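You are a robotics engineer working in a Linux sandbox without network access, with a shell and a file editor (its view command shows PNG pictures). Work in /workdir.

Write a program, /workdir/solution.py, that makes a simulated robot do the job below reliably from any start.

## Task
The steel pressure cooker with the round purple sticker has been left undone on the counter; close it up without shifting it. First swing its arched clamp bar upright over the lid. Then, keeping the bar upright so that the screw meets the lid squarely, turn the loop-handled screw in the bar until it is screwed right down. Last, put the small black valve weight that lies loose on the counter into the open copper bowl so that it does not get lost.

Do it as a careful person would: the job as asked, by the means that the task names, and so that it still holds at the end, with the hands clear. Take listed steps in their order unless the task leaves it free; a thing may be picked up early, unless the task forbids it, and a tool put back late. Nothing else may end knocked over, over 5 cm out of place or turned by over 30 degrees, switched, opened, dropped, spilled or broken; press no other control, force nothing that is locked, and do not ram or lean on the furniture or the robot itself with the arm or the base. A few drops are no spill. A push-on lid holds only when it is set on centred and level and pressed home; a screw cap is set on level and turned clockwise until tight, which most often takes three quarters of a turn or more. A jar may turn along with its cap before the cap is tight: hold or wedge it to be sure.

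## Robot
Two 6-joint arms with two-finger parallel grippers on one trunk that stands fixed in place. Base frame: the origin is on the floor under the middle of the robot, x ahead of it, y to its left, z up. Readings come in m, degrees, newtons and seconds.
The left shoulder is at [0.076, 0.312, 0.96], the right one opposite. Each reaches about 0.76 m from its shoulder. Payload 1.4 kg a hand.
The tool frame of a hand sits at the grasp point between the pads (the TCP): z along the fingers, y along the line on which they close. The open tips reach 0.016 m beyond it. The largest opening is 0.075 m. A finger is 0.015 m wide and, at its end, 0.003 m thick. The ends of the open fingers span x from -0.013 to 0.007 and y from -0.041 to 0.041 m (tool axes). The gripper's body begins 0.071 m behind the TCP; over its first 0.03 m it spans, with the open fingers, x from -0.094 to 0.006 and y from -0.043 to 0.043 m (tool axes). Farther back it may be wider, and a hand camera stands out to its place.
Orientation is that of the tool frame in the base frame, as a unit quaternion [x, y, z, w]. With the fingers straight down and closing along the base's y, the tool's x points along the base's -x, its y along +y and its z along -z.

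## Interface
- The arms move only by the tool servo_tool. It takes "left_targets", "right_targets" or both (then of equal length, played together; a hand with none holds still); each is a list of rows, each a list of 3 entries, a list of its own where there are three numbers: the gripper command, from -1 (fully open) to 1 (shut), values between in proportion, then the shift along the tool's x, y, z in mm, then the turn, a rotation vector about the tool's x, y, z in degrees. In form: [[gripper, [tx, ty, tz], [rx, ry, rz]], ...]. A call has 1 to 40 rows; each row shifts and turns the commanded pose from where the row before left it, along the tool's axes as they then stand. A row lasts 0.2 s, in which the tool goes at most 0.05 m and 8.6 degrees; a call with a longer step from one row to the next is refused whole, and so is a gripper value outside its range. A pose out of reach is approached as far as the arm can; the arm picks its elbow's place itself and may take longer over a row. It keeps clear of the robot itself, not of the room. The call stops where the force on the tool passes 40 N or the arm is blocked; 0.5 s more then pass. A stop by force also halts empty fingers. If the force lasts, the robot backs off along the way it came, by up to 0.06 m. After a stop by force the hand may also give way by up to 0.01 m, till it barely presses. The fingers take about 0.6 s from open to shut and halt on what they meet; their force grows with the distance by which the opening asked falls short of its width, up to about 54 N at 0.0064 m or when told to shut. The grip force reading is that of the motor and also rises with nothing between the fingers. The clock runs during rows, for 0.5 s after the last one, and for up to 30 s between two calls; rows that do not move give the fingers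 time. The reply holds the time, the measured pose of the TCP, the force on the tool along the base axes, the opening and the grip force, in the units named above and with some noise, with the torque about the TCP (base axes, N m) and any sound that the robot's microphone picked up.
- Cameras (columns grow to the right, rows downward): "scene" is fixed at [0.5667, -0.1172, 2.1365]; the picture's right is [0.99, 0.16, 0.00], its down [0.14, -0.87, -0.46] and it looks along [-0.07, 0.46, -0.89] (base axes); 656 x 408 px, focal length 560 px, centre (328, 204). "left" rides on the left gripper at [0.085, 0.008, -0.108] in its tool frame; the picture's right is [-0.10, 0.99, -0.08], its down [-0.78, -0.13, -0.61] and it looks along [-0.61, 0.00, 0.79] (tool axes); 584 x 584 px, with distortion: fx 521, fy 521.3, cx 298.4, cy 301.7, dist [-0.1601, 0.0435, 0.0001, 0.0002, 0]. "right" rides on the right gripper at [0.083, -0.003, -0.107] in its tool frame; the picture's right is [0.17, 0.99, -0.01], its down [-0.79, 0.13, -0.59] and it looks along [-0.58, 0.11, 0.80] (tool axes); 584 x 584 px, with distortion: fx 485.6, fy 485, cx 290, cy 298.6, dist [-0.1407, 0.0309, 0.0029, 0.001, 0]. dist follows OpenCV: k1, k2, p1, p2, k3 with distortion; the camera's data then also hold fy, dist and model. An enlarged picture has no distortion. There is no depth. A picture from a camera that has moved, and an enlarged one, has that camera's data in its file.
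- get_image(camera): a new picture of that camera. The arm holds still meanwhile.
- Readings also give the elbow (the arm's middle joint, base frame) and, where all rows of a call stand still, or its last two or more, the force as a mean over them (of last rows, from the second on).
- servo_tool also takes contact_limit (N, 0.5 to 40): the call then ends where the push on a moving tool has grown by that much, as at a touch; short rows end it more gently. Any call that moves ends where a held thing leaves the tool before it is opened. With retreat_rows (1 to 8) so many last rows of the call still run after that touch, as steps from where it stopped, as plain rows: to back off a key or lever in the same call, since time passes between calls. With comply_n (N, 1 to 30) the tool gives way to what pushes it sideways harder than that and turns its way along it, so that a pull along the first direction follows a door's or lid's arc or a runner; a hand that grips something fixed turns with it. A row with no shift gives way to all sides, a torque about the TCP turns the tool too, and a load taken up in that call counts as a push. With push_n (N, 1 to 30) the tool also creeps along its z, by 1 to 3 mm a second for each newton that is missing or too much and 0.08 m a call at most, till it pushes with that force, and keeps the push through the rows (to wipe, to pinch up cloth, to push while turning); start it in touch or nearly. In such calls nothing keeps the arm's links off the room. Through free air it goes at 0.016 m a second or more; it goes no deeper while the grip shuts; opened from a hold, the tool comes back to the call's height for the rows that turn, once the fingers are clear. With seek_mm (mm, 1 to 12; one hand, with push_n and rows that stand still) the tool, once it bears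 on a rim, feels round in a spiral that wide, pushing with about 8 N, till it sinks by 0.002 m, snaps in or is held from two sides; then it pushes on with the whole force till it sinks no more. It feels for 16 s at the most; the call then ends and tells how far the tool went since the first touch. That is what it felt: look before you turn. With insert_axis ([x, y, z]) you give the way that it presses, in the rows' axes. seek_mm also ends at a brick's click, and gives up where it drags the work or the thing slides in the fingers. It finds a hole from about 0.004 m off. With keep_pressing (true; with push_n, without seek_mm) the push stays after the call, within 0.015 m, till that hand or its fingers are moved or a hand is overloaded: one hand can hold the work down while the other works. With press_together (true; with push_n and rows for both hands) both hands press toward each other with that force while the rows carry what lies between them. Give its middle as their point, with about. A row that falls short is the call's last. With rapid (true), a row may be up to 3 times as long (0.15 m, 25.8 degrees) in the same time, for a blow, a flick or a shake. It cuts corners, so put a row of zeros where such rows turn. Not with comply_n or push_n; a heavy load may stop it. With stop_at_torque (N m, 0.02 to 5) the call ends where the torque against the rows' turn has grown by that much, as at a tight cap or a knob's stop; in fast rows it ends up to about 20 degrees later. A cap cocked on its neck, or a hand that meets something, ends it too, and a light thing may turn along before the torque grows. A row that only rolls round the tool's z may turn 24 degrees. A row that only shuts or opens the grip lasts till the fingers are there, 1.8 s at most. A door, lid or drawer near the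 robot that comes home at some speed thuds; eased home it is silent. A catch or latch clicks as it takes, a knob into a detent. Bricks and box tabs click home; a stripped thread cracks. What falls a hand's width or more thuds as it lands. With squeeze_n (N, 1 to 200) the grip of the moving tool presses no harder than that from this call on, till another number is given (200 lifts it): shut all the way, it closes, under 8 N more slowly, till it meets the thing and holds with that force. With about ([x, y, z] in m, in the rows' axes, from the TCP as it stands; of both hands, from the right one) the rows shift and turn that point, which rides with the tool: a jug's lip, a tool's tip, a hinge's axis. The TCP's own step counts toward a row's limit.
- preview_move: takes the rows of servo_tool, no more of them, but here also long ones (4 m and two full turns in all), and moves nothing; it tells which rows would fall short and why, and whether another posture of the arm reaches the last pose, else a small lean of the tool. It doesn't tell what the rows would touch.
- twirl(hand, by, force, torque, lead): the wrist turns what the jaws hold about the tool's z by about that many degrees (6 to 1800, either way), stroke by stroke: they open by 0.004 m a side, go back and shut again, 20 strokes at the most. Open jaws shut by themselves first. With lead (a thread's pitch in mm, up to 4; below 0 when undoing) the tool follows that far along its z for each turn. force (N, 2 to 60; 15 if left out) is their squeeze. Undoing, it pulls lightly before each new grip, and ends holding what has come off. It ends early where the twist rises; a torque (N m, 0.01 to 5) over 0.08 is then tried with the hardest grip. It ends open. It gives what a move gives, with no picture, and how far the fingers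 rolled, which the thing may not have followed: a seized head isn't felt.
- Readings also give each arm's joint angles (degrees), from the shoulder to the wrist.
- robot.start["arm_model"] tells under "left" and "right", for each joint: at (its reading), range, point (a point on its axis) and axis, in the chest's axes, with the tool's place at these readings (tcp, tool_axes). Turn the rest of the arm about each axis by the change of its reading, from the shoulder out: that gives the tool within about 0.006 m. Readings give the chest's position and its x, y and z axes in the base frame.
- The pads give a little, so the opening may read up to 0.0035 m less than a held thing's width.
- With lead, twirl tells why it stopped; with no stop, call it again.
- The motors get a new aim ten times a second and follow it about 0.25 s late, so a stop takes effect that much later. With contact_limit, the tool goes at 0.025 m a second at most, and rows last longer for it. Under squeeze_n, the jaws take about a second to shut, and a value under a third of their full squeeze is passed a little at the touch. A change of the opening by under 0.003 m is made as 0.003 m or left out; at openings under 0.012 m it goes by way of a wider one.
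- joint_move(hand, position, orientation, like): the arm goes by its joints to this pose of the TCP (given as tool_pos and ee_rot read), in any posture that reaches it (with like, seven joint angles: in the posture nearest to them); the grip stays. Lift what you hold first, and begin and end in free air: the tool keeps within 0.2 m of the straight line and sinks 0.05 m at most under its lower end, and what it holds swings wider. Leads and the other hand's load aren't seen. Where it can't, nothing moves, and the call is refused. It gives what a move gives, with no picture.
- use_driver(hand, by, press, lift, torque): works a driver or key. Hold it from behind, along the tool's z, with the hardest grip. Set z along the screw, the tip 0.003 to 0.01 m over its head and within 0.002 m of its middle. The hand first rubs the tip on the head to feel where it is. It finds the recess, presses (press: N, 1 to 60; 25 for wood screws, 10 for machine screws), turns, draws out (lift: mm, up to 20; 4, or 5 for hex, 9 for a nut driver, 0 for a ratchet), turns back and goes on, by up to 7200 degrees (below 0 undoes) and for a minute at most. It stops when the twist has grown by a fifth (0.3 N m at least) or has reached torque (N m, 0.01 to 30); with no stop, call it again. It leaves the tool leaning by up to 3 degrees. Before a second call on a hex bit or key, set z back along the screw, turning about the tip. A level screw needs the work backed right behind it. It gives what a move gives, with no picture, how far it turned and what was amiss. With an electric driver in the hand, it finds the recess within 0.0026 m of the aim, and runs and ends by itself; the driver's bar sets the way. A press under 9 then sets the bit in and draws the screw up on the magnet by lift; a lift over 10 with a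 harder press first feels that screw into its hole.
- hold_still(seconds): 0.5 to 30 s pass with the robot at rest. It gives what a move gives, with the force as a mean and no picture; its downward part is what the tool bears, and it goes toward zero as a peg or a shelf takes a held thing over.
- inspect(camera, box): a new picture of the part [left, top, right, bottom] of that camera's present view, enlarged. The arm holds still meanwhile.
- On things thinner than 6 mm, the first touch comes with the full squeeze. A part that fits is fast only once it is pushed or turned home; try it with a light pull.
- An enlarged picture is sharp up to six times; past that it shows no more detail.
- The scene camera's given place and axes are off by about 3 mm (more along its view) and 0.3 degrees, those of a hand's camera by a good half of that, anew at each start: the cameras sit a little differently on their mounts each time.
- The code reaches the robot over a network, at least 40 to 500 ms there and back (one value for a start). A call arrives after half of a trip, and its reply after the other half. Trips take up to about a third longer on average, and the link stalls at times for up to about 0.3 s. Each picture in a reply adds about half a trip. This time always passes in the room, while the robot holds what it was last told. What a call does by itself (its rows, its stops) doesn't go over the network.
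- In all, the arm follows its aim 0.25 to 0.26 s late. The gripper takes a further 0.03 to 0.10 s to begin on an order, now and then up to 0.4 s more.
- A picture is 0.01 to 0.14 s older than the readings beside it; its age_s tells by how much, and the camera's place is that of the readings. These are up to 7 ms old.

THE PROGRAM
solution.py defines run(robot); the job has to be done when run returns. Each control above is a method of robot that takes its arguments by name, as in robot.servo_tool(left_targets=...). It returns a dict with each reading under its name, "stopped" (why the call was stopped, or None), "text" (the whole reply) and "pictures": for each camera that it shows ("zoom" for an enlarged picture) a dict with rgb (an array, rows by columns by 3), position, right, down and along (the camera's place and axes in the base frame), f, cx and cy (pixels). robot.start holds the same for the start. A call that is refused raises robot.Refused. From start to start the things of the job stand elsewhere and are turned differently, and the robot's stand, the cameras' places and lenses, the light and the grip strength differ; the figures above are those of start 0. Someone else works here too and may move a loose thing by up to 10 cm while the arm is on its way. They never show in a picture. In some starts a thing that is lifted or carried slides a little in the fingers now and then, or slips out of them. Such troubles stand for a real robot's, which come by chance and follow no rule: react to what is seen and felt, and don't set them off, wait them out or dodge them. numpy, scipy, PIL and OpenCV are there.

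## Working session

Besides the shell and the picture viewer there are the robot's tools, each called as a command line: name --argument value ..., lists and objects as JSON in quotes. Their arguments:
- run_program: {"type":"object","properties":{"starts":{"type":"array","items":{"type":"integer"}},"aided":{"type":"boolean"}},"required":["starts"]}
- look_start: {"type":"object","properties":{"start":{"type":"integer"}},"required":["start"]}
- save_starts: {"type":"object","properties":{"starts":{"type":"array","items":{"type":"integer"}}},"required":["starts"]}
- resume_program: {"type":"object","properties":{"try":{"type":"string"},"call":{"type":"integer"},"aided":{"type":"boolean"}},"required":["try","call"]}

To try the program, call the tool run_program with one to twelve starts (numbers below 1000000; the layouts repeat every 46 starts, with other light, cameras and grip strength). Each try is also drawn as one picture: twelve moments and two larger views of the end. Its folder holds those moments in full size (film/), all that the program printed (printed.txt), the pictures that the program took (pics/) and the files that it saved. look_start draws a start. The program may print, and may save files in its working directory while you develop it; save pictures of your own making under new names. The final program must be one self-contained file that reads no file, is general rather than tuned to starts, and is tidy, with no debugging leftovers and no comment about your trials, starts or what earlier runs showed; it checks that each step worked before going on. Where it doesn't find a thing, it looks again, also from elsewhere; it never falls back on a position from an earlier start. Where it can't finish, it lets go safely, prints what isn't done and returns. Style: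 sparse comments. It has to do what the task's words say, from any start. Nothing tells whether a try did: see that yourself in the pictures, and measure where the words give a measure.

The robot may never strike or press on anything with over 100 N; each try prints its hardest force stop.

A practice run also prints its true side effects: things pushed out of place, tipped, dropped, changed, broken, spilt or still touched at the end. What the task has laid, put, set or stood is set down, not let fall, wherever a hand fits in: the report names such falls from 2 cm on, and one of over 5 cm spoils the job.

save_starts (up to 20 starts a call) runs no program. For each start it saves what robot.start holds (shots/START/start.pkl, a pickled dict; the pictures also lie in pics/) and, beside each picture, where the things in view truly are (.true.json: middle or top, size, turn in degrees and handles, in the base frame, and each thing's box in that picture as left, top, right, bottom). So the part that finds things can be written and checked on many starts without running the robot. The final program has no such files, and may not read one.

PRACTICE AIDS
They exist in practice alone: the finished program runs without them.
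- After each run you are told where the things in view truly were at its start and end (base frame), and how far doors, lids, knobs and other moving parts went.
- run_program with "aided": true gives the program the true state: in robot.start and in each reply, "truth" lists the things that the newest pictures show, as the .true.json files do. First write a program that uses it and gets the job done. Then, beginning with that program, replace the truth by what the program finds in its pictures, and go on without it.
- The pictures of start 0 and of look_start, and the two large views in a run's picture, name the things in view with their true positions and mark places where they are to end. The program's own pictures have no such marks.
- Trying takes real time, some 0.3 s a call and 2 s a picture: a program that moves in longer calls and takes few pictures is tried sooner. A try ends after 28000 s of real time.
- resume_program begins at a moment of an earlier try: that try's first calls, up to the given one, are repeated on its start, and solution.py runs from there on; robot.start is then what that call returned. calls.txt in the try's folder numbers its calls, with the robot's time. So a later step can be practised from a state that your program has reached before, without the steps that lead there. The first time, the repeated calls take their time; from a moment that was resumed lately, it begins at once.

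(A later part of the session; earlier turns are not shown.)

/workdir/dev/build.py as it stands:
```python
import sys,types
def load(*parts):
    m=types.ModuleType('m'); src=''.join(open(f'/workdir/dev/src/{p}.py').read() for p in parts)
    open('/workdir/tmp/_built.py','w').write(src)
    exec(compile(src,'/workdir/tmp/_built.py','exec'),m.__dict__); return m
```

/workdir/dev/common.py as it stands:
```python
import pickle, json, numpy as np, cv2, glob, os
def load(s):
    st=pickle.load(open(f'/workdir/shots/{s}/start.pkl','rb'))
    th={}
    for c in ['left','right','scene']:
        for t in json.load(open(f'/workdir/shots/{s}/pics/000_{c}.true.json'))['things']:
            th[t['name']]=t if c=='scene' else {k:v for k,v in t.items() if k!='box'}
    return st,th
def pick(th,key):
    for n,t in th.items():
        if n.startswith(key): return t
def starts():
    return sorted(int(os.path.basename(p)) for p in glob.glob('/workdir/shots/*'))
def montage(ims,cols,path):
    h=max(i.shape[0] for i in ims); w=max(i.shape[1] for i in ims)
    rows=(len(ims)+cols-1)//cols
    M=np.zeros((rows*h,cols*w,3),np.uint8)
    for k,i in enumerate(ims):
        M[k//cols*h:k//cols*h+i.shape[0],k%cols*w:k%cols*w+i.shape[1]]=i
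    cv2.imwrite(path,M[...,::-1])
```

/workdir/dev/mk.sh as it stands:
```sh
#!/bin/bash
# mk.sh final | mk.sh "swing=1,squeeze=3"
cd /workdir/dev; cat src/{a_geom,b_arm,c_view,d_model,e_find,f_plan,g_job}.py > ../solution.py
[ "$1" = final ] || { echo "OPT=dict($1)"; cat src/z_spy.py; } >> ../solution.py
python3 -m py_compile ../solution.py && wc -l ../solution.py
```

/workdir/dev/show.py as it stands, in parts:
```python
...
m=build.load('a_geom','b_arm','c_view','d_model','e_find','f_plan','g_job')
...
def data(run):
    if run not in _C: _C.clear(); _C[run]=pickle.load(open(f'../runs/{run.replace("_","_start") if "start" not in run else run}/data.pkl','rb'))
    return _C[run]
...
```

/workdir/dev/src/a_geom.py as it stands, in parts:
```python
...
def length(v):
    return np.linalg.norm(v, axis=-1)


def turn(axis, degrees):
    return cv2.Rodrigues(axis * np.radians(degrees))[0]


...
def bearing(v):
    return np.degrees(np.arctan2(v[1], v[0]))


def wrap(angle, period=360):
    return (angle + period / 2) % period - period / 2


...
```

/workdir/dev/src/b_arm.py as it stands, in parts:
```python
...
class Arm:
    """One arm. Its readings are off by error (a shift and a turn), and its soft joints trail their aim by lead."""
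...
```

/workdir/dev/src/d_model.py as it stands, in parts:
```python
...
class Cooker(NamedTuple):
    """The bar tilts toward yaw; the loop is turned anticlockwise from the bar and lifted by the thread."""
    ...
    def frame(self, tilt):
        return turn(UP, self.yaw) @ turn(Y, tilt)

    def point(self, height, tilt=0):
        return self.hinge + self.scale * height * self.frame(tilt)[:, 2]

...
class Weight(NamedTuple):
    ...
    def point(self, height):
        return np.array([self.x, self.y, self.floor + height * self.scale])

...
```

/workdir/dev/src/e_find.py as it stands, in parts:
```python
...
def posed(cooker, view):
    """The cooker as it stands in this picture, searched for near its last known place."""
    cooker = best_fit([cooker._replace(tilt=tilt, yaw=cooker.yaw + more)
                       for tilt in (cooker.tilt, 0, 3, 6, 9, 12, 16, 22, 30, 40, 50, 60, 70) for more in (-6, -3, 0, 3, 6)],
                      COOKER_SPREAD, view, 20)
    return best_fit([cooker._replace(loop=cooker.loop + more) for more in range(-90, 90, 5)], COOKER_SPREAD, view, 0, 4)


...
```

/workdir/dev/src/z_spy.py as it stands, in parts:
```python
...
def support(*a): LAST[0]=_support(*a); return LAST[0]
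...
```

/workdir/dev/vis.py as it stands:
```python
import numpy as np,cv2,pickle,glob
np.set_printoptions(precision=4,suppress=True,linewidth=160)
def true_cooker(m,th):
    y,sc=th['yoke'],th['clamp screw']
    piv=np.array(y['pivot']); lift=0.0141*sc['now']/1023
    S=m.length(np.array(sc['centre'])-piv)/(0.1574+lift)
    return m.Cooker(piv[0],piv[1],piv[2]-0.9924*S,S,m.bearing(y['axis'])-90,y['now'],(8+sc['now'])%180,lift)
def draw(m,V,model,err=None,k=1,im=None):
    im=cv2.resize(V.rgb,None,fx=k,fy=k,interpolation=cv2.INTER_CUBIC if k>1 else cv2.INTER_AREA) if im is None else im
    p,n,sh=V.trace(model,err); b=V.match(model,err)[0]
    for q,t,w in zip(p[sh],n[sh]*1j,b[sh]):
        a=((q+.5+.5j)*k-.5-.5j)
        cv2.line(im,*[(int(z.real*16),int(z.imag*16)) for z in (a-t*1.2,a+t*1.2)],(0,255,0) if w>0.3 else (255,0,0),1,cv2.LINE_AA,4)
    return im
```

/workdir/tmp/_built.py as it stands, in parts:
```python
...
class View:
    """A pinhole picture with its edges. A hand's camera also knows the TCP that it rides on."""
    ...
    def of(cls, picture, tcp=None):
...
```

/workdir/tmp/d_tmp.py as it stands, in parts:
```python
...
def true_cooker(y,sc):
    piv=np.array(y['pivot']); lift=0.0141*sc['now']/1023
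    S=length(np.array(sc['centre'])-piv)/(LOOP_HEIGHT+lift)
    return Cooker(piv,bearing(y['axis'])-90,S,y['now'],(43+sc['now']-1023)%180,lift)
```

run_program --starts '[9,15,37,44,28,34,0,4,13,32,20,7]' --aided true

```text
start 9: the program ran to its end; ended at 73 s after 48 calls; force stops 0; side effects: none; picture: runs/015_start9/film.png
truly, at the start (base frame, m): yoke of the sixth steel pressure cooker from the l middle [0.464, 0.336, 1.052], turned to 70.0 degrees (shut 0.0, open 70.0); clamp screw of the sixth steel pressure cooker fro middle [0.413, 0.276, 1.081], turned to 1023.1 degrees (shut 0.0, open 1080.0); pressure cooker valve weight middle [0.332, 0.531, 0.934], turned 168.0 degrees; copper weighing bowl middle [0.406, 0.758, 0.95], turned -81.0 degrees; clamp spindle of the sixth steel pressure cooker f middle [0.446, 0.315, 1.062], slid to 0.0147 (shut 0.0, open 0.017); steel pressure cooker middle [0.522, 0.403, 0.997], turned -41.0 degrees; pressure cooker lid middle [0.522, 0.403, 1.09], turned -41.0 degrees
truly, at the end (base frame, m): yoke of the sixth steel pressure cooker from the l middle [0.519, 0.396, 1.114], turned to 2.4 degrees (shut 0.0, open 70.0); clamp screw of the sixth steel pressure cooker fro middle [0.517, 0.393, 1.197], turned to 998.2 degrees (shut 0.0, open 1080.0); copper weighing bowl middle [0.406, 0.758, 0.95], turned -81.0 degrees; clamp spindle of the sixth steel pressure cooker f middle [0.518, 0.395, 1.143], slid to 0.0144 (shut 0.0, open 0.017); pressure cooker lid middle [0.521, 0.399, 1.09], turned -36.0 degrees; steel pressure cooker middle [0.521, 0.399, 0.997], turned -36.0 degrees
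truly, parts that move: yoke of the sixth steel pressure cooker from the l turns from 0 (shut) to 70 (open) degrees: 70 at the start, 0.6 to 70 on the way, 2.4 at the end; clamp screw of the sixth steel pressure cooker fro turns from 0 (shut) to 1080 (open) degrees: 1023.1 at the start, 993.8 to 1023.1 on the way, 998.2 at the end; clamp spindle of the sixth steel pressure cooker f slides from 0 (shut) to 17 (open) mm: 14.7 at the start, 14.3 to 14.7 on the way, 14.4 at the end
70/1023/0mm/0 70/994/1mm/2 56/994/2mm/3 39/994/2mm/3 24/994/3mm/4 9/994/3mm/4 1/995/3mm/4 l gap28 END 2/998/4mm/5 cpu 24

start 15: the program ran to its end; ended at 84 s after 46 calls; force stops 0; side effects: none; picture: runs/015_start15/film.png
truly, at the start (base frame, m): yoke of the sixth steel pressure cooker from the l middle [0.665, 0.251, 1.107], turned to 70.0 degrees (shut 0.0, open 70.0); clamp screw of the sixth steel pressure cooker fro middle [0.62, 0.183, 1.137], turned to 1023.1 degrees (shut 0.0, open 1080.0); pressure cooker valve weight middle [0.506, 0.424, 0.985], turned 149.0 degrees; copper weighing bowl middle [0.643, 0.548, 1.001], turned 156.0 degrees; left stock cupboard door middle [0.439, 0.35, 0.557], turned to 0.0 degrees (shut 0.0, open 108.0); clamp spindle of the sixth steel pressure cooker f middle [0.649, 0.227, 1.117], slid to 0.0152 (shut 0.0, open 0.018)
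truly, at the end (base frame, m): yoke of the sixth steel pressure cooker from the l middle [0.715, 0.322, 1.171], turned to 1.2 degrees (shut 0.0, open 70.0); clamp screw of the sixth steel pressure cooker fro middle [0.715, 0.32, 1.257], turned to 1013.5 degrees (shut 0.0, open 1080.0); copper weighing bowl middle [0.643, 0.548, 1.001], turned 156.0 degrees; clamp spindle of the sixth steel pressure cooker f middle [0.715, 0.321, 1.201], slid to 0.0151 (shut 0.0, open 0.018); pressure cooker lid middle [0.716, 0.323, 1.146], turned -28.0 degrees; steel pressure cooker middle [0.716, 0.323, 1.05], turned -28.0 degrees; beeswax bar middle [0.872, 0.611, 0.989], turned -42.0 degrees
truly, parts that move: yoke of the sixth steel pressure cooker from the l turns from 0 (shut) to 70 (open) degrees: 70 at the start, 1.1 to 70 on the way, 1.2 at the end; clamp screw of the sixth steel pressure cooker fro turns from 0 (shut) to 1080 (open) degrees: 1023.1 at the start, 1013.4 to 1023.1 on the way, 1013.5 at the end; left stock cupboard door turns from 0 (shut) to 108 (open) degrees: 0 at the start, 0 to 0 on the way, 0 at the end; clamp spindle of the sixth steel pressure cooker f slides from 0 (shut) to 18 (open) mm: 15.2 at the start, 15.1 to 15.2 on the way, 15.1 at the end
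70/1023/0mm/0 70/1013/1mm/1 56/1014/1mm/2 39/1014/2mm/3 24/1014/2mm/3 9/1014/2mm/4 1/1014/4mm/5 l gap28 END 1/1014/4mm/5 cpu 24

start 37: the program ran to its end; ended at 91 s after 51 calls; force stops 0; side effects: none; picture: runs/015_start37/film.png
truly, at the start (base frame, m): yoke of the sixth steel pressure cooker from the l middle [0.663, 0.094, 1.076], turned to 70.0 degrees (shut 0.0, open 70.0); clamp screw of the sixth steel pressure cooker fro middle [0.585, 0.075, 1.105], turned to 1023.1 degrees (shut 0.0, open 1080.0); pressure cooker valve weight middle [0.603, 0.324, 0.956], turned 112.0 degrees; copper weighing bowl middle [0.643, 0.457, 0.972], turned -21.0 degrees; gift card middle [0.198, 0.634, 0.947], turned 29.0 degrees; coin middle [0.399, 0.644, 0.947], turned -87.0 degrees; card reader enter key middle [0.427, 0.701, 0.972], slid to -0.0 (shut 0.0, open 0.002); card reader cancel key middle [0.402, 0.725, 0.972], slid to -0.0 (shut 0.0, open 0.002); card reader five key middle [0.438, 0.737, 0.978], slid to -0.0 (shut 0.0, open 0.002); top left unit drawer middle [0.312, 0.739, 0.818], slid to 0.0 (shut 0.0, open 0.5); coin middle [0.511, 0.711, 0.947], turned 162.0 degrees; card reader middle [0.468, 0.769, 0.974], turned -43.0 degrees; duster middle [0.095, 0.833, 0.947], its own corners [[-0.086, 0.856, 0.947], [0.066, 0.658, 0.948], [0.267, 0.81, 0.947], [0.115, 1.008, 0.947]], 100% lying open
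truly, at the end (base frame, m): yoke of the sixth steel pressure cooker from the l middle [0.743, 0.113, 1.138], turned to 3.9 degrees (shut 0.0, open 70.0); clamp screw of the sixth steel pressure cooker fro middle [0.738, 0.111, 1.224], turned to 1008.7 degrees (shut 0.0, open 1080.0); pressure cooker valve weight middle [0.603, 0.324, 0.956], turned 112.0 degrees; copper weighing bowl middle [0.643, 0.457, 0.972], turned -21.0 degrees; clamp spindle of the sixth steel pressure cooker f middle [0.741, 0.112, 1.168], slid to 0.0148 (shut 0.0, open 0.017); pressure cooker lid middle [0.749, 0.114, 1.115], turned -75.0 degrees; steel pressure cooker middle [0.749, 0.114, 1.02], turned -75.0 degrees; beeswax bar middle [0.96, 0.373, 0.961], turned -41.0 degrees
truly, parts that move: yoke of the sixth steel pressure cooker from the l turns from 0 (shut) to 70 (open) degrees: 70 at the start, 0.1 to 70 on the way, 3.9 at the end; clamp screw of the sixth steel pressure cooker fro turns from 0 (shut) to 1080 (open) degrees: 1023.1 at the start, 1008.7 to 1023.1 on the way, 1008.7 at the end; card reader enter key slides from 0 (shut) to 2 (open) mm: -0 at the start, -0 to -0 on the way, -0 at the end; card reader cancel key slides from 0 (shut) to 2 (open) mm: -0 at the start, -0 to -0 on the way, -0 at the end; card reader five key slides from 0 (shut) to 2 (open) mm: -0 at the start, -0 to -0 on the way, -0 at the end; top left unit drawer slides from 0 (shut) to 500 (open) mm: 0 at the start, 0 to 0 on the way, 0 at the end; clamp spindle of the sixth steel pressure cooker f slides from 0 (shut) to 17 (open) mm: 15 at the start, 14.8 to 15 on the way, 14.8 at the end; shop scale tare button slides from 0 (shut) to 2 (open) mm: -0 at the start, -0 to -0 on the way, -0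 at the end
70/1023/0mm/0 70/1009/1mm/2 58/1009/1mm/2 38/1009/1mm/2 25/1009/1mm/2 8/1009/1mm/2 3/1009/1mm/2 0/1009/1mm/2 l gap28 END 4/1009/1mm/2 cpu 25

start 44: the program ran to its end; ended at 91 s after 47 calls; force stops 0; side effects: none; picture: runs/015_start44/film.png
truly, at the start (base frame, m): yoke of the sixth steel pressure cooker from the l middle [0.649, 0.088, 1.1], turned to 70.0 degrees (shut 0.0, open 70.0); clamp screw of the sixth steel pressure cooker fro middle [0.596, 0.151, 1.129], turned to 1023.1 degrees (shut 0.0, open 1080.0); pressure cooker valve weight middle [0.586, 0.105, 0.978], turned 136.0 degrees; copper weighing bowl middle [0.771, 0.369, 0.994], turned 98.0 degrees; right stock cupboard door middle [0.562, -0.264, 0.55], turned to 0.0 degrees (shut 0.0, open 108.0); left stock cupboard door middle [0.528, 0.215, 0.55], turned to 0.0 degrees (shut 0.0, open 108.0); clamp spindle of the sixth steel pressure cooker f middle [0.631, 0.11, 1.11], slid to 0.0152 (shut 0.0, open 0.018)
truly, at the end (base frame, m): yoke of the sixth steel pressure cooker from the l middle [0.71, 0.021, 1.163], turned to 1.9 degrees (shut 0.0, open 70.0); clamp screw of the sixth steel pressure cooker fro middle [0.708, 0.023, 1.25], turned to 1022.0 degrees (shut 0.0, open 1080.0); pressure cooker valve weight middle [0.586, 0.105, 0.978], turned 136.0 degrees; copper weighing bowl middle [0.771, 0.369, 0.994], turned 98.0 degrees; clamp spindle of the sixth steel pressure cooker f middle [0.709, 0.022, 1.194], slid to 0.0152 (shut 0.0, open 0.018); pressure cooker lid middle [0.711, 0.018, 1.139], turned -143.0 degrees; steel pressure cooker middle [0.712, 0.019, 1.043], turned -143.0 degrees
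truly, parts that move: yoke of the sixth steel pressure cooker from the l turns from 0 (shut) to 70 (open) degrees: 70 at the start, 1.9 to 70 on the way, 1.9 at the end; clamp screw of the sixth steel pressure cooker fro turns from 0 (shut) to 1080 (open) degrees: 1023.1 at the start, 1021.7 to 1023.1 on the way, 1022 at the end; right stock cupboard door turns from 0 (shut) to 108 (open) degrees: 0 at the start, 0 to 0 on the way, 0 at the end; left stock cupboard door turns from 0 (shut) to 108 (open) degrees: 0 at the start, 0 to 0 on the way, 0 at the end; clamp spindle of the sixth steel pressure cooker f slides from 0 (shut) to 18 (open) mm: 15.2 at the start, 15.2 to 15.2 on the way, 15.2 at the end
70/1023/0mm/0 70/1023/0mm/0 62/1023/4mm/-4 38/1023/4mm/-3 25/1022/4mm/-3 10/1022/4mm/-3 4/1022/4mm/-3 2/1022/4mm/-3 l gap70 END 2/1022/4mm/-3 cpu 24

start 28: the program ran to its end; ended at 89 s after 49 calls; force stops 0; side effects: none; picture: runs/015_start28/film.png
truly, at the start (base frame, m): yoke of the sixth steel pressure cooker from the l middle [0.49, 0.4, 1.043], turned to 70.0 degrees (shut 0.0, open 70.0); clamp screw of the sixth steel pressure cooker fro middle [0.436, 0.344, 1.072], turned to 1023.1 degrees (shut 0.0, open 1080.0); pressure cooker valve weight middle [0.332, 0.519, 0.926], turned 113.0 degrees; copper weighing bowl middle [0.467, 0.738, 0.942], turned -109.0 degrees; clamp spindle of the sixth steel pressure cooker f middle [0.471, 0.38, 1.053], slid to 0.0146 (shut 0.0, open 0.017); steel pressure cooker middle [0.551, 0.463, 0.988], turned -44.0 degrees; pressure cooker lid middle [0.551, 0.463, 1.081], turned -44.0 degrees; left stock cupboard door middle [0.281, 0.496, 0.515], turned to 0.0 degrees (shut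 0.0, open 108.0)
truly, at the end (base frame, m): yoke of the sixth steel pressure cooker from the l middle [0.549, 0.447, 1.104], turned to 3.4 degrees (shut 0.0, open 70.0); clamp screw of the sixth steel pressure cooker fro middle [0.547, 0.443, 1.187], turned to 995.8 degrees (shut 0.0, open 1080.0); copper weighing bowl middle [0.467, 0.738, 0.942], turned -109.0 degrees; clamp spindle of the sixth steel pressure cooker f middle [0.548, 0.446, 1.133], slid to 0.0142 (shut 0.0, open 0.017); pressure cooker lid middle [0.552, 0.452, 1.081], turned -27.0 degrees; steel pressure cooker middle [0.551, 0.452, 0.988], turned -27.0 degrees
truly, parts that move: yoke of the sixth steel pressure cooker from the l turns from 0 (shut) to 70 (open) degrees: 70 at the start, 1.2 to 70 on the way, 3.4 at the end; clamp screw of the sixth steel pressure cooker fro turns from 0 (shut) to 1080 (open) degrees: 1023.1 at the start, 983.8 to 1023.1 on the way, 995.8 at the end; clamp spindle of the sixth steel pressure cooker f slides from 0 (shut) to 17 (open) mm: 14.6 at the start, 14.1 to 14.6 on the way, 14.2 at the end; left stock cupboard door turns from 0 (shut) to 108 (open) degrees: 0 at the start, 0 to 0 on the way, 0 at the end
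70/1023/0mm/0 70/984/2mm/5 57/984/2mm/6 39/984/3mm/7 25/984/4mm/9 9/986/7mm/13 1/989/10mm/15 l gap28 END 3/996/11mm/16 cpu 24

start 34: the program ran to its end; ended at 73 s after 46 calls; force stops 0; side effects: none; picture: runs/015_start34/film.png
truly, at the start (base frame, m): yoke of the sixth steel pressure cooker from the l middle [0.491, 0.397, 0.966], turned to 70.0 degrees (shut 0.0, open 70.0); clamp screw of the sixth steel pressure cooker fro middle [0.437, 0.349, 0.992], turned to 1023.1 degrees (shut 0.0, open 1080.0); pressure cooker valve weight middle [0.444, 0.587, 0.859], turned -90.0 degrees; copper weighing bowl middle [0.614, 0.639, 0.873], turned -94.0 degrees; clamp spindle of the sixth steel pressure cooker f middle [0.472, 0.38, 0.975], slid to 0.0134 (shut 0.0, open 0.016); steel pressure cooker middle [0.551, 0.45, 0.916], turned -48.0 degrees; pressure cooker lid middle [0.551, 0.45, 1.0], turned -48.0 degrees; shop scale tare button middle [0.549, 0.86, 0.91], slid to -0.0 (shut 0.0, open 0.002); left stock cupboard door middle [0.32, 0.508, 0.483], turned to 0.0 degrees (shut 0.0, open 108.0)
truly, at the end (base frame, m): yoke of the sixth steel pressure cooker from the l middle [0.549, 0.448, 1.022], turned to 1.7 degrees (shut 0.0, open 70.0); clamp screw of the sixth steel pressure cooker fro middle [0.547, 0.447, 1.098], turned to 991.5 degrees (shut 0.0, open 1080.0); pressure cooker valve weight middle [0.444, 0.587, 0.859], turned -90.0 degrees; copper weighing bowl middle [0.614, 0.639, 0.873], turned -94.0 degrees; clamp spindle of the sixth steel pressure cooker f middle [0.548, 0.448, 1.049], slid to 0.013 (shut 0.0, open 0.016); pressure cooker lid middle [0.551, 0.45, 1.0], turned -48.0 degrees; steel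 pressure cooker middle [0.551, 0.45, 0.916], turned -48.0 degrees
truly, parts that move: yoke of the sixth steel pressure cooker from the l turns from 0 (shut) to 70 (open) degrees: 70 at the start, 1.7 to 70 on the way, 1.7 at the end; clamp screw of the sixth steel pressure cooker fro turns from 0 (shut) to 1080 (open) degrees: 1023.1 at the start, 991.5 to 1023.1 on the way, 991.5 at the end; clamp spindle of the sixth steel pressure cooker f slides from 0 (shut) to 16 (open) mm: 13.4 at the start, 13 to 13.4 on the way, 13 at the end; shop scale tare button slides from 0 (shut) to 2 (open) mm: -0 at the start, -0 to -0 on the way, -0 at the end; left stock cupboard door turns from 0 (shut) to 108 (open) degrees: 0 at the start, 0 to 0 on the way, 0 at the end; counter kettle bail turns from 0 (shut) to 70 (open) degrees: 0 at the start, 0 to 0 on the way, 0 at the end
70/1023/0mm/0 70/1023/0mm/1 59/1020/0mm/1 39/1014/0mm/1 25/1006/0mm/1 9/996/0mm/1 2/992/0mm/1 l gap70 END 2/992/0mm/1 cpu 23

start 0: the program ran to its end; ended at 72 s after 48 calls; force stops 0; side effects: none; picture: runs/015_start0/film.png
truly, at the start (base frame, m): yoke of the sixth steel pressure cooker from the l middle [0.619, 0.235, 1.083], turned to 70.0 degrees (shut 0.0, open 70.0); clamp screw of the sixth steel pressure cooker fro middle [0.546, 0.201, 1.112], turned to 1023.1 degrees (shut 0.0, open 1080.0); pressure cooker valve weight middle [0.519, 0.372, 0.962], turned 104.0 degrees; copper weighing bowl middle [0.612, 0.61, 0.978], turned -168.0 degrees; gift card middle [0.127, 0.785, 0.952], turned 29.0 degrees; coin middle [0.365, 0.795, 0.953], turned 129.0 degrees; coin middle [0.395, 0.826, 0.953], turned -51.0 degrees; clamp spindle of the sixth steel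 pressure cooker f middle [0.593, 0.223, 1.093], slid to 0.015 (shut 0.0, open 0.017)
truly, at the end (base frame, m): yoke of the sixth steel pressure cooker from the l middle [0.699, 0.27, 1.145], turned to 1.4 degrees (shut 0.0, open 70.0); clamp screw of the sixth steel pressure cooker fro middle [0.697, 0.269, 1.231], turned to 1007.4 degrees (shut 0.0, open 1080.0); pressure cooker valve weight middle [0.519, 0.372, 0.962], turned 104.0 degrees; copper weighing bowl middle [0.612, 0.61, 0.978], turned -168.0 degrees; clamp spindle of the sixth steel pressure cooker f middle [0.698, 0.269, 1.176], slid to 0.0148 (shut 0.0, open 0.017); pressure cooker lid middle [0.701, 0.271, 1.121], turned -61.0 degrees; steel pressure cooker middle [0.701, 0.271, 1.026], turned -61.0 degrees; beeswax bar middle [0.904, 0.532, 0.967], turned -47.0 degrees
truly, parts that move: yoke of the sixth steel pressure cooker from the l turns from 0 (shut) to 70 (open) degrees: 70 at the start, 1.4 to 70 on the way, 1.4 at the end; clamp screw of the sixth steel pressure cooker fro turns from 0 (shut) to 1080 (open) degrees: 1023.1 at the start, 1007.3 to 1023.1 on the way, 1007.4 at the end; clamp spindle of the sixth steel pressure cooker f slides from 0 (shut) to 17 (open) mm: 15 at the start, 14.8 to 15 on the way, 14.8 at the end
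70/1023/0mm/0 70/1009/1mm/2 55/1007/2mm/3 40/1007/2mm/3 23/1007/2mm/3 10/1007/2mm/3 1/1007/2mm/3 l gap28 END 1/1007/2mm/3 cpu 23

start 4: the program ran to its end; ended at 77 s after 48 calls; force stops 0; side effects: none; picture: runs/015_start4/film.png
truly, at the start (base frame, m): yoke of the sixth steel pressure cooker from the l middle [0.559, -0.075, 1.056], turned to 70.0 degrees (shut 0.0, open 70.0); clamp screw of the sixth steel pressure cooker fro middle [0.503, -0.019, 1.084], turned to 1023.1 degrees (shut 0.0, open 1080.0); pressure cooker valve weight middle [0.553, 0.037, 0.938], turned 75.0 degrees; copper weighing bowl middle [0.749, 0.194, 0.954], turned -3.0 degrees; steel pressure cooker middle [0.621, -0.136, 1.001], turned -135.0 degrees; clamp spindle of the sixth steel pressure cooker f middle [0.539, -0.055, 1.066], slid to 0.0146 (shut 0.0, open 0.017); pressure cooker lid middle [0.621, -0.136, 1.093], turned -135.0 degrees; right stock cupboard door middle [0.472, -0.4, 0.527], turned to 0.0 degrees (shut 0.0, open 108.0); coin middle [0.696, 0.458, 0.93], turned -89.0 degrees
truly, at the end (base frame, m): yoke of the sixth steel pressure cooker from the l middle [0.619, -0.134, 1.117], turned to 1.6 degrees (shut 0.0, open 70.0); clamp screw of the sixth steel pressure cooker fro middle [0.617, -0.132, 1.201], turned to 1028.9 degrees (shut 0.0, open 1080.0); pressure cooker valve weight middle [0.553, 0.037, 0.938], turned 75.0 degrees; copper weighing bowl middle [0.749, 0.194, 0.954], turned -3.0 degrees; clamp spindle of the sixth steel pressure cooker f middle [0.618, -0.133, 1.147], slid to 0.0147 (shut 0.0, open 0.017); pressure cooker lid middle [0.621, -0.136, 1.093], turned -134.0 degrees; steel pressure cooker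 middle [0.621, -0.136, 1.001], turned -134.0 degrees
truly, parts that move: yoke of the sixth steel pressure cooker from the l turns from 0 (shut) to 70 (open) degrees: 70 at the start, 1.6 to 70 on the way, 1.6 at the end; clamp screw of the sixth steel pressure cooker fro turns from 0 (shut) to 1080 (open) degrees: 1023.1 at the start, 1023.1 to 1031 on the way, 1028.9 at the end; clamp spindle of the sixth steel pressure cooker f slides from 0 (shut) to 17 (open) mm: 14.6 at the start, 14.6 to 14.8 on the way, 14.7 at the end; right stock cupboard door turns from 0 (shut) to 108 (open) degrees: 0 at the start, 0 to 0 on the way, 0 at the end
70/1023/0mm/0 70/1024/0mm/0 63/1031/1mm/0 38/1031/1mm/-0 25/1030/0mm/1 9/1029/0mm/1 2/1029/0mm/1 r gap70 END 2/1029/0mm/1 cpu 23

start 13: the program ran to its end; ended at 86 s after 46 calls; force stops 0; side effects: none; picture: runs/015_start13/film.png
truly, at the start (base frame, m): yoke of the sixth steel pressure cooker from the l middle [0.617, 0.003, 1.076], turned to 70.0 degrees (shut 0.0, open 70.0); clamp screw of the sixth steel pressure cooker fro middle [0.544, 0.04, 1.106], turned to 1023.1 degrees (shut 0.0, open 1080.0); pressure cooker valve weight middle [0.675, 0.193, 0.955], turned 34.0 degrees; copper weighing bowl middle [0.766, 0.351, 0.972], turned -43.0 degrees; right stock cupboard door middle [0.557, -0.304, 0.532], turned to 0.0 degrees (shut 0.0, open 108.0); steel pressure cooker middle [0.697, -0.037, 1.02], turned -117.0 degrees; clamp spindle of the sixth steel pressure cooker f middle [0.591, 0.016, 1.087], slid to 0.0151 (shut 0.0, open 0.018); left stock cupboard door middle [0.509, 0.17, 0.532], turned to 0.0 degrees (shut 0.0, open 108.0)
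truly, at the end (base frame, m): yoke of the sixth steel pressure cooker from the l middle [0.699, -0.036, 1.139], turned to 0.0 degrees (shut 0.0, open 70.0); clamp screw of the sixth steel pressure cooker fro middle [0.699, -0.036, 1.226], turned to 1023.0 degrees (shut 0.0, open 1080.0); pressure cooker valve weight middle [0.675, 0.193, 0.955], turned 34.0 degrees; copper weighing bowl middle [0.766, 0.351, 0.972], turned -43.0 degrees; clamp spindle of the sixth steel pressure cooker f middle [0.699, -0.036, 1.17], slid to 0.0151 (shut 0.0, open 0.018); pressure cooker lid middle [0.699, -0.037, 1.115], turned -119.0 degrees; steel pressure cooker middle [0.699, -0.036, 1.02], turned -119.0 degrees
truly, parts that move: yoke of the sixth steel pressure cooker from the l turns from 0 (shut) to 70 (open) degrees: 70 at the start, -0 to 70 on the way, 0 at the end; clamp screw of the sixth steel pressure cooker fro turns from 0 (shut) to 1080 (open) degrees: 1023.1 at the start, 1023 to 1023.1 on the way, 1023 at the end; right stock cupboard door turns from 0 (shut) to 108 (open) degrees: 0 at the start, 0 to 0 on the way, 0 at the end; clamp spindle of the sixth steel pressure cooker f slides from 0 (shut) to 18 (open) mm: 15.1 at the start, 15.1 to 15.1 on the way, 15.1 at the end; left stock cupboard door turns from 0 (shut) to 108 (open) degrees: 0 at the start, 0 to 0 on the way, 0 at the end; counter kettle bail turns from 0 (shut) to 70 (open) degrees: -0 at the start, -0 to -0 on the way, -0 at the end
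70/1023/0mm/0 70/1023/0mm/0 65/1023/2mm/-3 38/1023/2mm/-2 24/1023/2mm/-2 9/1023/2mm/-2 2/1023/2mm/-2 -0/1023/2mm/-2 r gap70 END 0/1023/2mm/-2 cpu 24

start 32: the program ran to its end; ended at 74 s after 49 calls; force stops 0; side effects: none; picture: runs/015_start32/film.png
truly, at the start (base frame, m): yoke of the sixth steel pressure cooker from the l middle [0.634, -0.046, 0.955], turned to 70.0 degrees (shut 0.0, open 70.0); clamp screw of the sixth steel pressure cooker fro middle [0.599, 0.016, 0.981], turned to 1023.1 degrees (shut 0.0, open 1080.0); pressure cooker valve weight middle [0.622, 0.053, 0.848], turned -23.0 degrees; copper weighing bowl middle [0.811, 0.15, 0.863], turned -35.0 degrees; steel pressure cooker middle [0.673, -0.116, 0.905], turned -151.0 degrees; pressure cooker lid middle [0.673, -0.116, 0.989], turned -151.0 degrees; gift card middle [0.627, 0.559, 0.84], turned -14.0 degrees; clamp spindle of the sixth steel pressure cooker f middle [0.622, -0.024, 0.964], slid to 0.0134 (shut 0.0, open 0.016); coin middle [0.786, 0.42, 0.84], turned -94.0 degrees; right stock cupboard door middle [0.51, -0.341, 0.473], turned to 0.0 degrees (shut 0.0, open 108.0); ink pad middle [0.823, -0.455, 0.847], turned -94.0 degrees; coin middle [0.824, 0.422, 0.84], turned -94.0 degrees
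truly, at the end (base frame, m): yoke of the sixth steel pressure cooker from the l middle [0.674, -0.116, 1.011], turned to 0.7 degrees (shut 0.0, open 70.0); clamp screw of the sixth steel pressure cooker fro middle [0.674, -0.115, 1.087], turned to 1021.5 degrees (shut 0.0, open 1080.0); pressure cooker valve weight middle [0.622, 0.053, 0.848], turned -23.0 degrees; copper weighing bowl middle [0.811, 0.15, 0.863], turned -35.0 degrees; clamp spindle of the sixth steel pressure cooker f middle [0.674, -0.116, 1.038], slid to 0.0133 (shut 0.0, open 0.016); pressure cooker lid middle [0.675, -0.117, 0.989], turned -153.0 degrees; steel pressure cooker middle [0.675, -0.117, 0.905], turned -153.0 degrees; beeswax bar middle [0.954, -0.074, 0.852], turned -93.0 degrees
truly, parts that move: yoke of the sixth steel pressure cooker from the l turns from 0 (shut) to 70 (open) degrees: 70 at the start, 0.7 to 70 on the way, 0.7 at the end; clamp screw of the sixth steel pressure cooker fro turns from 0 (shut) to 1080 (open) degrees: 1023.1 at the start, 1021.5 to 1023.1 on the way, 1021.5 at the end; clamp spindle of the sixth steel pressure cooker f slides from 0 (shut) to 16 (open) mm: 13.4 at the start, 13.3 to 13.4 on the way, 13.3 at the end; right stock cupboard door turns from 0 (shut) to 108 (open) degrees: 0 at the start, 0 to 0 on the way, 0 at the end; shop scale tare button slides from 0 (shut) to 2 (open) mm: -0 at the start, -0 to -0 on the way, -0 at the end
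70/1023/0mm/0 70/1023/0mm/-1 66/1023/1mm/-2 38/1023/2mm/-3 23/1022/2mm/-3 9/1022/2mm/-3 2/1022/2mm/-3 1/1022/2mm/-3 l gap70 END 1/1022/2mm/-3 cpu 24

start 20: the program ran to its end; ended at 72 s after 52 calls; force stops 0; side effects: none; picture: runs/015_start20/film.png
truly, at the start (base frame, m): yoke of the sixth steel pressure cooker from the l middle [0.479, 0.237, 1.096], turned to 70.0 degrees (shut 0.0, open 70.0); clamp screw of the sixth steel pressure cooker fro middle [0.422, 0.179, 1.126], turned to 1023.1 degrees (shut 0.0, open 1080.0); pressure cooker valve weight middle [0.52, 0.438, 0.974], turned 50.0 degrees; copper weighing bowl middle [0.729, 0.436, 0.99], turned 21.0 degrees; clamp spindle of the sixth steel pressure cooker f middle [0.459, 0.217, 1.106], slid to 0.0152 (shut 0.0, open 0.018); steel pressure cooker middle [0.544, 0.302, 1.039], turned -45.0 degrees; pressure cooker lid middle [0.544, 0.302, 1.135], turned -45.0 degrees
truly, at the end (base frame, m): yoke of the sixth steel pressure cooker from the l middle [0.543, 0.299, 1.16], turned to 0.8 degrees (shut 0.0, open 70.0); clamp screw of the sixth steel pressure cooker fro middle [0.542, 0.298, 1.247], turned to 1013.2 degrees (shut 0.0, open 1080.0); pressure cooker valve weight middle [0.52, 0.438, 0.974], turned 50.0 degrees; copper weighing bowl middle [0.729, 0.436, 0.99], turned 21.0 degrees; clamp spindle of the sixth steel pressure cooker f middle [0.543, 0.299, 1.19], slid to 0.0151 (shut 0.0, open 0.018); pressure cooker lid middle [0.544, 0.3, 1.135], turned -42.0 degrees; steel pressure cooker middle [0.544, 0.3, 1.039], turned -42.0 degrees
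truly, parts that move: yoke of the sixth steel pressure cooker from the l turns from 0 (shut) to 70 (open) degrees: 70 at the start, 0 to 70 on the way, 0.8 at the end; clamp screw of the sixth steel pressure cooker fro turns from 0 (shut) to 1080 (open) degrees: 1023.1 at the start, 994 to 1023.1 on the way, 1013.2 at the end; clamp spindle of the sixth steel pressure cooker f slides from 0 (shut) to 18 (open) mm: 15.2 at the start, 14.8 to 15.2 on the way, 15.1 at the end
70/1023/0mm/0 69/994/1mm/2 55/994/2mm/2 39/994/2mm/2 24/995/2mm/2 9/999/2mm/2 1/1002/2mm/3 -0/1002/2mm/3 l gap28 END 1/1013/2mm/3 cpu 25

start 7: the program ran to its end; ended at 91 s after 47 calls; force stops 0; side effects: none; picture: runs/015_start7/film.png
truly, at the start (base frame, m): yoke of the sixth steel pressure cooker from the l middle [0.612, -0.011, 0.98], turned to 70.0 degrees (shut 0.0, open 70.0); clamp screw of the sixth steel pressure cooker fro middle [0.538, -0.011, 1.007], turned to 1023.1 degrees (shut 0.0, open 1080.0); pressure cooker valve weight middle [0.589, 0.103, 0.871], turned 103.0 degrees; copper weighing bowl middle [0.814, 0.272, 0.885], turned 112.0 degrees; clamp spindle of the sixth steel pressure cooker f middle [0.586, -0.011, 0.989], slid to 0.0136 (shut 0.0, open 0.016); gift card middle [0.561, 0.664, 0.862], turned -7.0 degrees; steel pressure cooker middle [0.693, -0.012, 0.929], turned -90.0 degrees; coin middle [0.741, 0.545, 0.863], turned -87.0 degrees; pressure cooker lid middle [0.693, -0.012, 1.015], turned -90.0 degrees; right stock cupboard door middle [0.564, -0.262, 0.488], turned to 0.0 degrees (shut 0.0, open 108.0); left stock cupboard door middle [0.54, 0.168, 0.488], turned to 0.0 degrees (shut 0.0, open 108.0)
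truly, at the end (base frame, m): yoke of the sixth steel pressure cooker from the l middle [0.697, -0.009, 1.037], turned to 0.0 degrees (shut 0.0, open 70.0); clamp screw of the sixth steel pressure cooker fro middle [0.697, -0.009, 1.115], turned to 1021.8 degrees (shut 0.0, open 1080.0); pressure cooker valve weight middle [0.589, 0.103, 0.871], turned 103.0 degrees; copper weighing bowl middle [0.814, 0.272, 0.885], turned 112.0 degrees; clamp spindle of the sixth steel pressure cooker f middle [0.697, -0.009, 1.064], slid to 0.0136 (shut 0.0, open 0.016); pressure cooker lid middle [0.697, -0.009, 1.015], turned -94.0 degrees; steel pressure cooker middle [0.697, -0.009, 0.929], turned -94.0 degrees; red polishing bar middle [0.993, -0.04, 0.875], turned -86.0 degrees
truly, parts that move: yoke of the sixth steel pressure cooker from the l turns from 0 (shut) to 70 (open) degrees: 70 at the start, -0 to 70 on the way, 0 at the end; clamp screw of the sixth steel pressure cooker fro turns from 0 (shut) to 1080 (open) degrees: 1023.1 at the start, 1021.8 to 1023.6 on the way, 1021.8 at the end; clamp spindle of the sixth steel pressure cooker f slides from 0 (shut) to 16 (open) mm: 13.6 at the start, 13.6 to 13.6 on the way, 13.6 at the end; right stock cupboard door turns from 0 (shut) to 108 (open) degrees: 0 at the start, 0 to 0 on the way, 0 at the end; left stock cupboard door turns from 0 (shut) to 108 (open) degrees: 0 at the start, 0 to 0 on the way, 0 at the end; shop scale tare button slides from 0 (shut) to 2 (open) mm: -0 at the start, -0 to -0 on the way, -0 at the end
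70/1023/0mm/0 70/1023/0mm/0 65/1023/4mm/-3 38/1024/5mm/-4 24/1023/5mm/-4 9/1022/5mm/-4 2/1022/5mm/-4 -0/1022/5mm/-4 r gap70 END 0/1022/5mm/-4 cpu 24
```

```bash
cd /workdir/dev
python3 - <<'E'
from show import *
for s in (28,9,15,20,0,37):
    D=data('015_%d'%s); S=pickle.load(open('../runs/015_start%d/sent.pkl'%s,'rb')); out=[]
    for d in D:
        if d['name']=='zoom' and 'swing' in d['tag']:
            e=[x for x in S if x['n']<=d['n']][-1]; c=true_cooker(m,d['truth']); F=c.frame(c.tilt)
            pos=e['reading'][0]+e['error'][:3]; ax=F.T@m.turn(e['error'][3:],1)@e['reading'][1]; loc=(pos-c.point(0.125+c.lift,c.tilt))@F
            out.append('%d:t%.0f w%.0f s%.0f r%.0f g%.0f %s'%(d['n'],c.tilt,m.bearing(ax[:,2]),np.degrees(np.arccos(-ax[2,2])),np.degrees(np.arcsin(ax[2,1])),e['gap']*1000,np.int32(loc*1000).tolist()))
    print(s,' | '.join(out[1:]))
E
python3 show.py 015_28:23,29,35,38,30,36,39 015_9:22
```

```text
28 28:t70 w93 s74 r-0 g9 [-6, -18, -1] | 30:t57 w98 s74 r-1 g8 [-6, -17, 0] | 33:t39 w104 s73 r-2 g8 [-6, -16, 0] | 36:t25 w107 s72 r-2 g8 [-6, -15, 2] | 39:t9 w111 s70 r-1 g8 [-6, -12, 5] | 42:t1 w112 s69 r-0 g8 [-6, -11, 7]
9 27:t70 w94 s81 r0 g10 [-2, -15, -2] | 29:t56 w99 s81 r-2 g10 [-3, -15, -2] | 32:t39 w105 s81 r-2 g10 [-1, -14, 0] | 35:t24 w110 s81 r-1 g10 [-1, -13, 0] | 38:t9 w117 s80 r0 g10 [0, -12, 2] | 41:t1 w121 s80 r1 g9 [1, -11, 2]
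15 25:t70 w106 s90 r1 g9 [10, -2, -4] | 27:t56 w107 s91 r0 g9 [10, -3, -7] | 30:t39 w108 s90 r0 g9 [9, -6, -9] | 33:t24 w109 s90 r1 g9 [9, -5, -12] | 36:t9 w111 s89 r2 g9 [8, -5, -13] | 39:t1 w111 s89 r2 g9 [7, -5, -15]
20 28:t69 w105 s61 r1 g9 [7, -12, -4] | 30:t55 w107 s60 r0 g9 [5, -11, -6] | 33:t39 w112 s59 r1 g9 [4, -11, -7] | 36:t24 w116 s58 r1 g9 [3, -10, -7] | 39:t9 w121 s57 r1 g9 [2, -10, -7] | 42:t1 w123 s57 r1 g9 [2, -10, -6] | 45:t-0 w123 s56 r1 g9 [1, -10, -6]
0 27:t70 w118 s60 r-1 g10 [12, -9, 4] | 29:t55 w118 s66 r-1 g9 [12, -11, 1] | 32:t40 w121 s69 r-1 g9 [14, -11, 0] | 35:t23 w125 s75 r-0 g9 [17, -10, -3] | 38:t10 w127 s78 r-0 g9 [18, -9, -6] | 41:t1 w129 s81 r0 g9 [18, -9, -7]
37 27:t70 w107 s81 r1 g9 [0, -2, 2] | 29:t58 w113 s84 r-2 g10 [2, -2, 1] | 32:t38 w122 s88 r-2 g10 [5, -2, 1] | 35:t25 w128 s91 r-2 g10 [6, -1, 1] | 38:t8 w136 s96 r-1 g9 [8, 0, 0] | 41:t3 w139 s97 r-0 g9 [8, 0, 0] | 44:t0 w140 s97 r-1 g9 [8, 1, 0]
```

View /workdir/tmp/a.png

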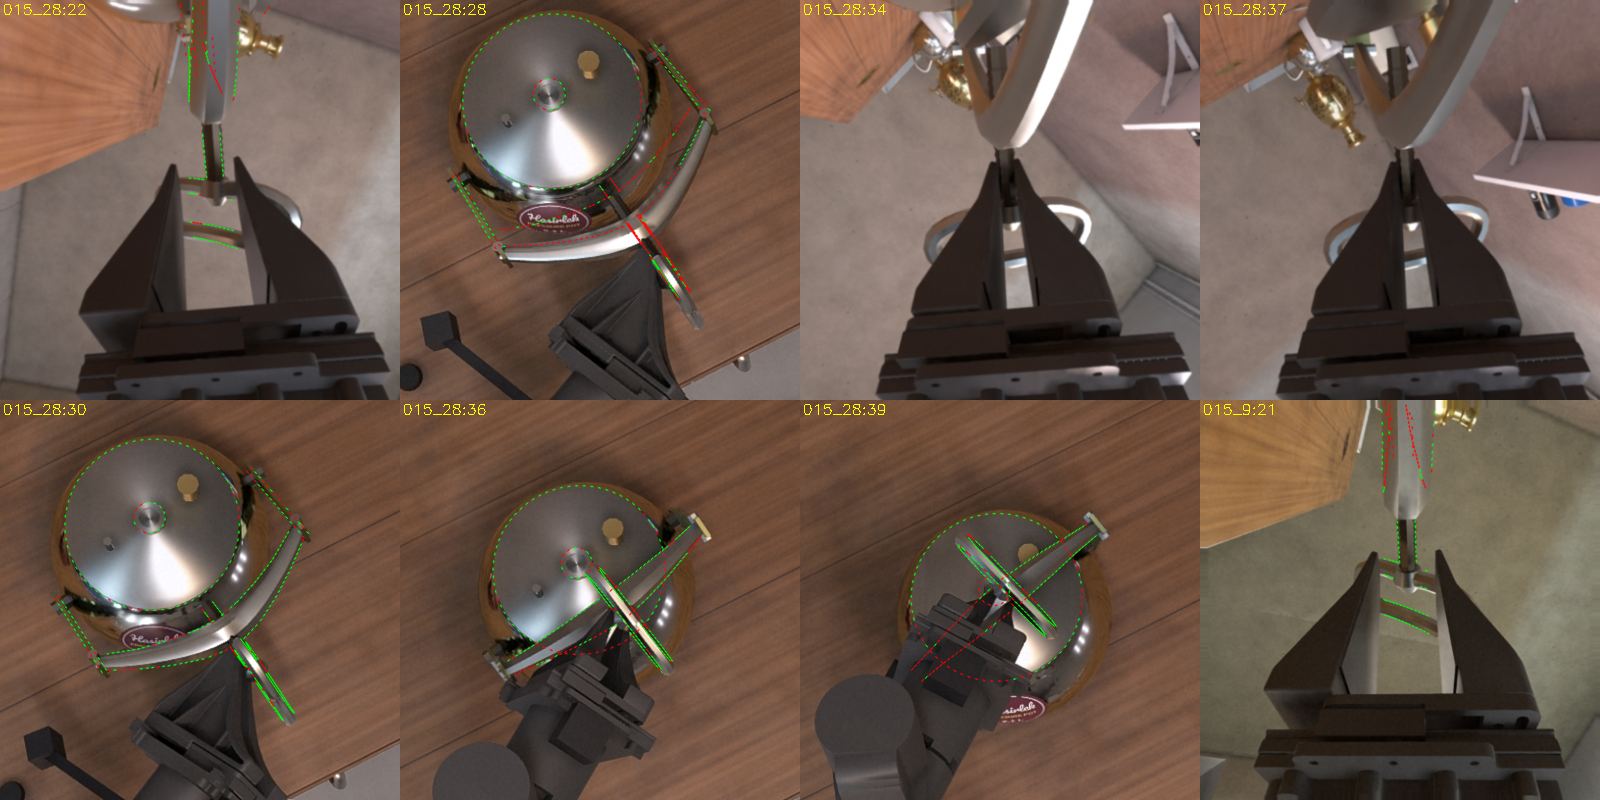

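```bash
cd /workdir/dev; cat > mkset.py <<'E'
# collects zoom pictures of the cooker (with a reference fit started from the truth) into tmp/zooms.pkl
from show import *
import os
from multiprocessing import Pool
def one(run):
    D=data(run); out=[]; off=None
    for i,d in enumerate(D):
        if d['name']=='zoom' and 'watch' in d['tag'] and d['cooker'] and 'yoke' in d['truth']:
            c=m.Cooker(*d['cooker']); t=true_cooker(m,d['truth'])
            if off is None: off=np.array(c)[:5]-np.array(t)[:5]
            ref=t._replace(x=t.x+off[0],y=t.y+off[1],rise=c.rise,scale=c.scale,yaw=t.yaw+off[4])
            out.append(dict(run=run,n=d['n'],tag=d['tag'],cam=d['cam'],before=tuple(c),ref=tuple(ref)))
    return out
runs=[os.path.basename(p) for a in sys.argv[1:] for p in sorted(glob.glob('../runs/%s_*'%a))]
with Pool(2) as p: Z=sum(p.map(one,runs),[])
pickle.dump(Z,open('../tmp/zooms.pkl','wb')); print(len(Z))
E
cat > t14.py <<'E'
from show import *
import time
from multiprocessing import Pool
Z=pickle.load(open('../tmp/zooms.pkl','rb')); K=float(sys.argv[1])
def one(i):
    z=Z[i]; V=m.View.of(z['cam']); ref=m.Cooker(*z['ref']); u=np.random.default_rng(i).uniform(-1,1,8)*K
    g=m.Cooker(*(np.array(ref)+u*[.008,.008,0,0,10,10,80,.002])); t=time.time(); c=m.posed(g,V); t=time.time()-t
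    return [1000*m.length(c.hinge-ref.hinge),m.wrap(c.yaw-ref.yaw),c.tilt-ref.tilt,m.wrap(c.loop-ref.loop,180),m.support(c,V),t,ref.tilt]
with Pool(2) as p: R=np.array(p.map(one,range(len(Z))))
bad=(R[:,0]>3)|(abs(R[:,1])>2)|(abs(R[:,2])>2.5)|(abs(R[:,3])>np.where(R[:,6]>15,8,3))
print('bad',bad.sum(),'of',len(R),'mean',R[~bad].mean(0).round(2),'sd',R[~bad].std(0).round(2),'minsup',R[~bad,4].min().round(2))
up=~bad&(R[:,6]<5); print('upright mean',R[up].mean(0).round(2),'sd',R[up].std(0).round(2))
for i in np.nonzero(bad)[0][:14]: print(Z[i]['run'],Z[i]['n'],R[i].round(1).tolist(),R[i,4].round(2))
E
export OMP_NUM_THREADS=1 OPENBLAS_NUM_THREADS=1; python3 mkset.py 014 015; python3 t14.py 1
```

```text
138
bad 41 of 138 mean [ 0.69  0.12  0.24 -0.17  0.57  0.73 30.37] sd [ 0.47  0.49  0.47  1.27  0.08  0.05 29.67] minsup 0.4
upright mean [1.04 0.07 0.17 0.07 0.55 0.72 0.79] sd [0.39 0.36 0.32 0.88 0.08 0.03 1.11]
014_start14 32 [1.7, -0.4, -0.3, 21.2, 0.4, 0.7, 11.2] 0.4
014_start9 56 [1.5, 2.8, 2.0, -2.2, 0.5, 0.7, 6.7] 0.5
014_start9 58 [1.2, 8.8, 0.5, -7.3, 0.4, 0.8, 1.7] 0.43
014_start9 72 [1.9, 5.5, 7.1, 0.2, 0.4, 0.7, 2.1] 0.4
014_start9 93 [1.8, -5.5, 50.0, -56.7, 0.3, 0.8, 0.0] 0.26
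014_start9 157 [1.3, 4.1, 8.4, -68.0, 0.4, 0.7, -0.0] 0.37
015_start0 29 [0.2, 2.8, -3.0, 3.1, 0.5, 0.7, 54.9] 0.48
015_start0 41 [0.5, -1.8, -0.8, 3.8, 0.4, 0.7, 1.4] 0.43
015_start13 36 [0.5, -12.6, 45.4, -80.3, 0.2, 0.7, 2.2] 0.22
015_start13 39 [0.7, -1.4, 5.4, -14.9, 0.3, 0.7, -0.0] 0.33
015_start15 25 [1.1, -2.1, 1.1, -9.2, 0.5, 0.7, 70.0] 0.49
015_start15 27 [0.9, -2.4, 1.5, 0.9, 0.5, 0.7, 56.3] 0.5
015_start15 36 [1.0, 9.0, 3.7, -11.4, 0.3, 0.7, 8.8] 0.34
015_start15 39 [0.6, -3.1, 38.2, 64.0, 0.2, 0.7, 1.2] 0.2
```

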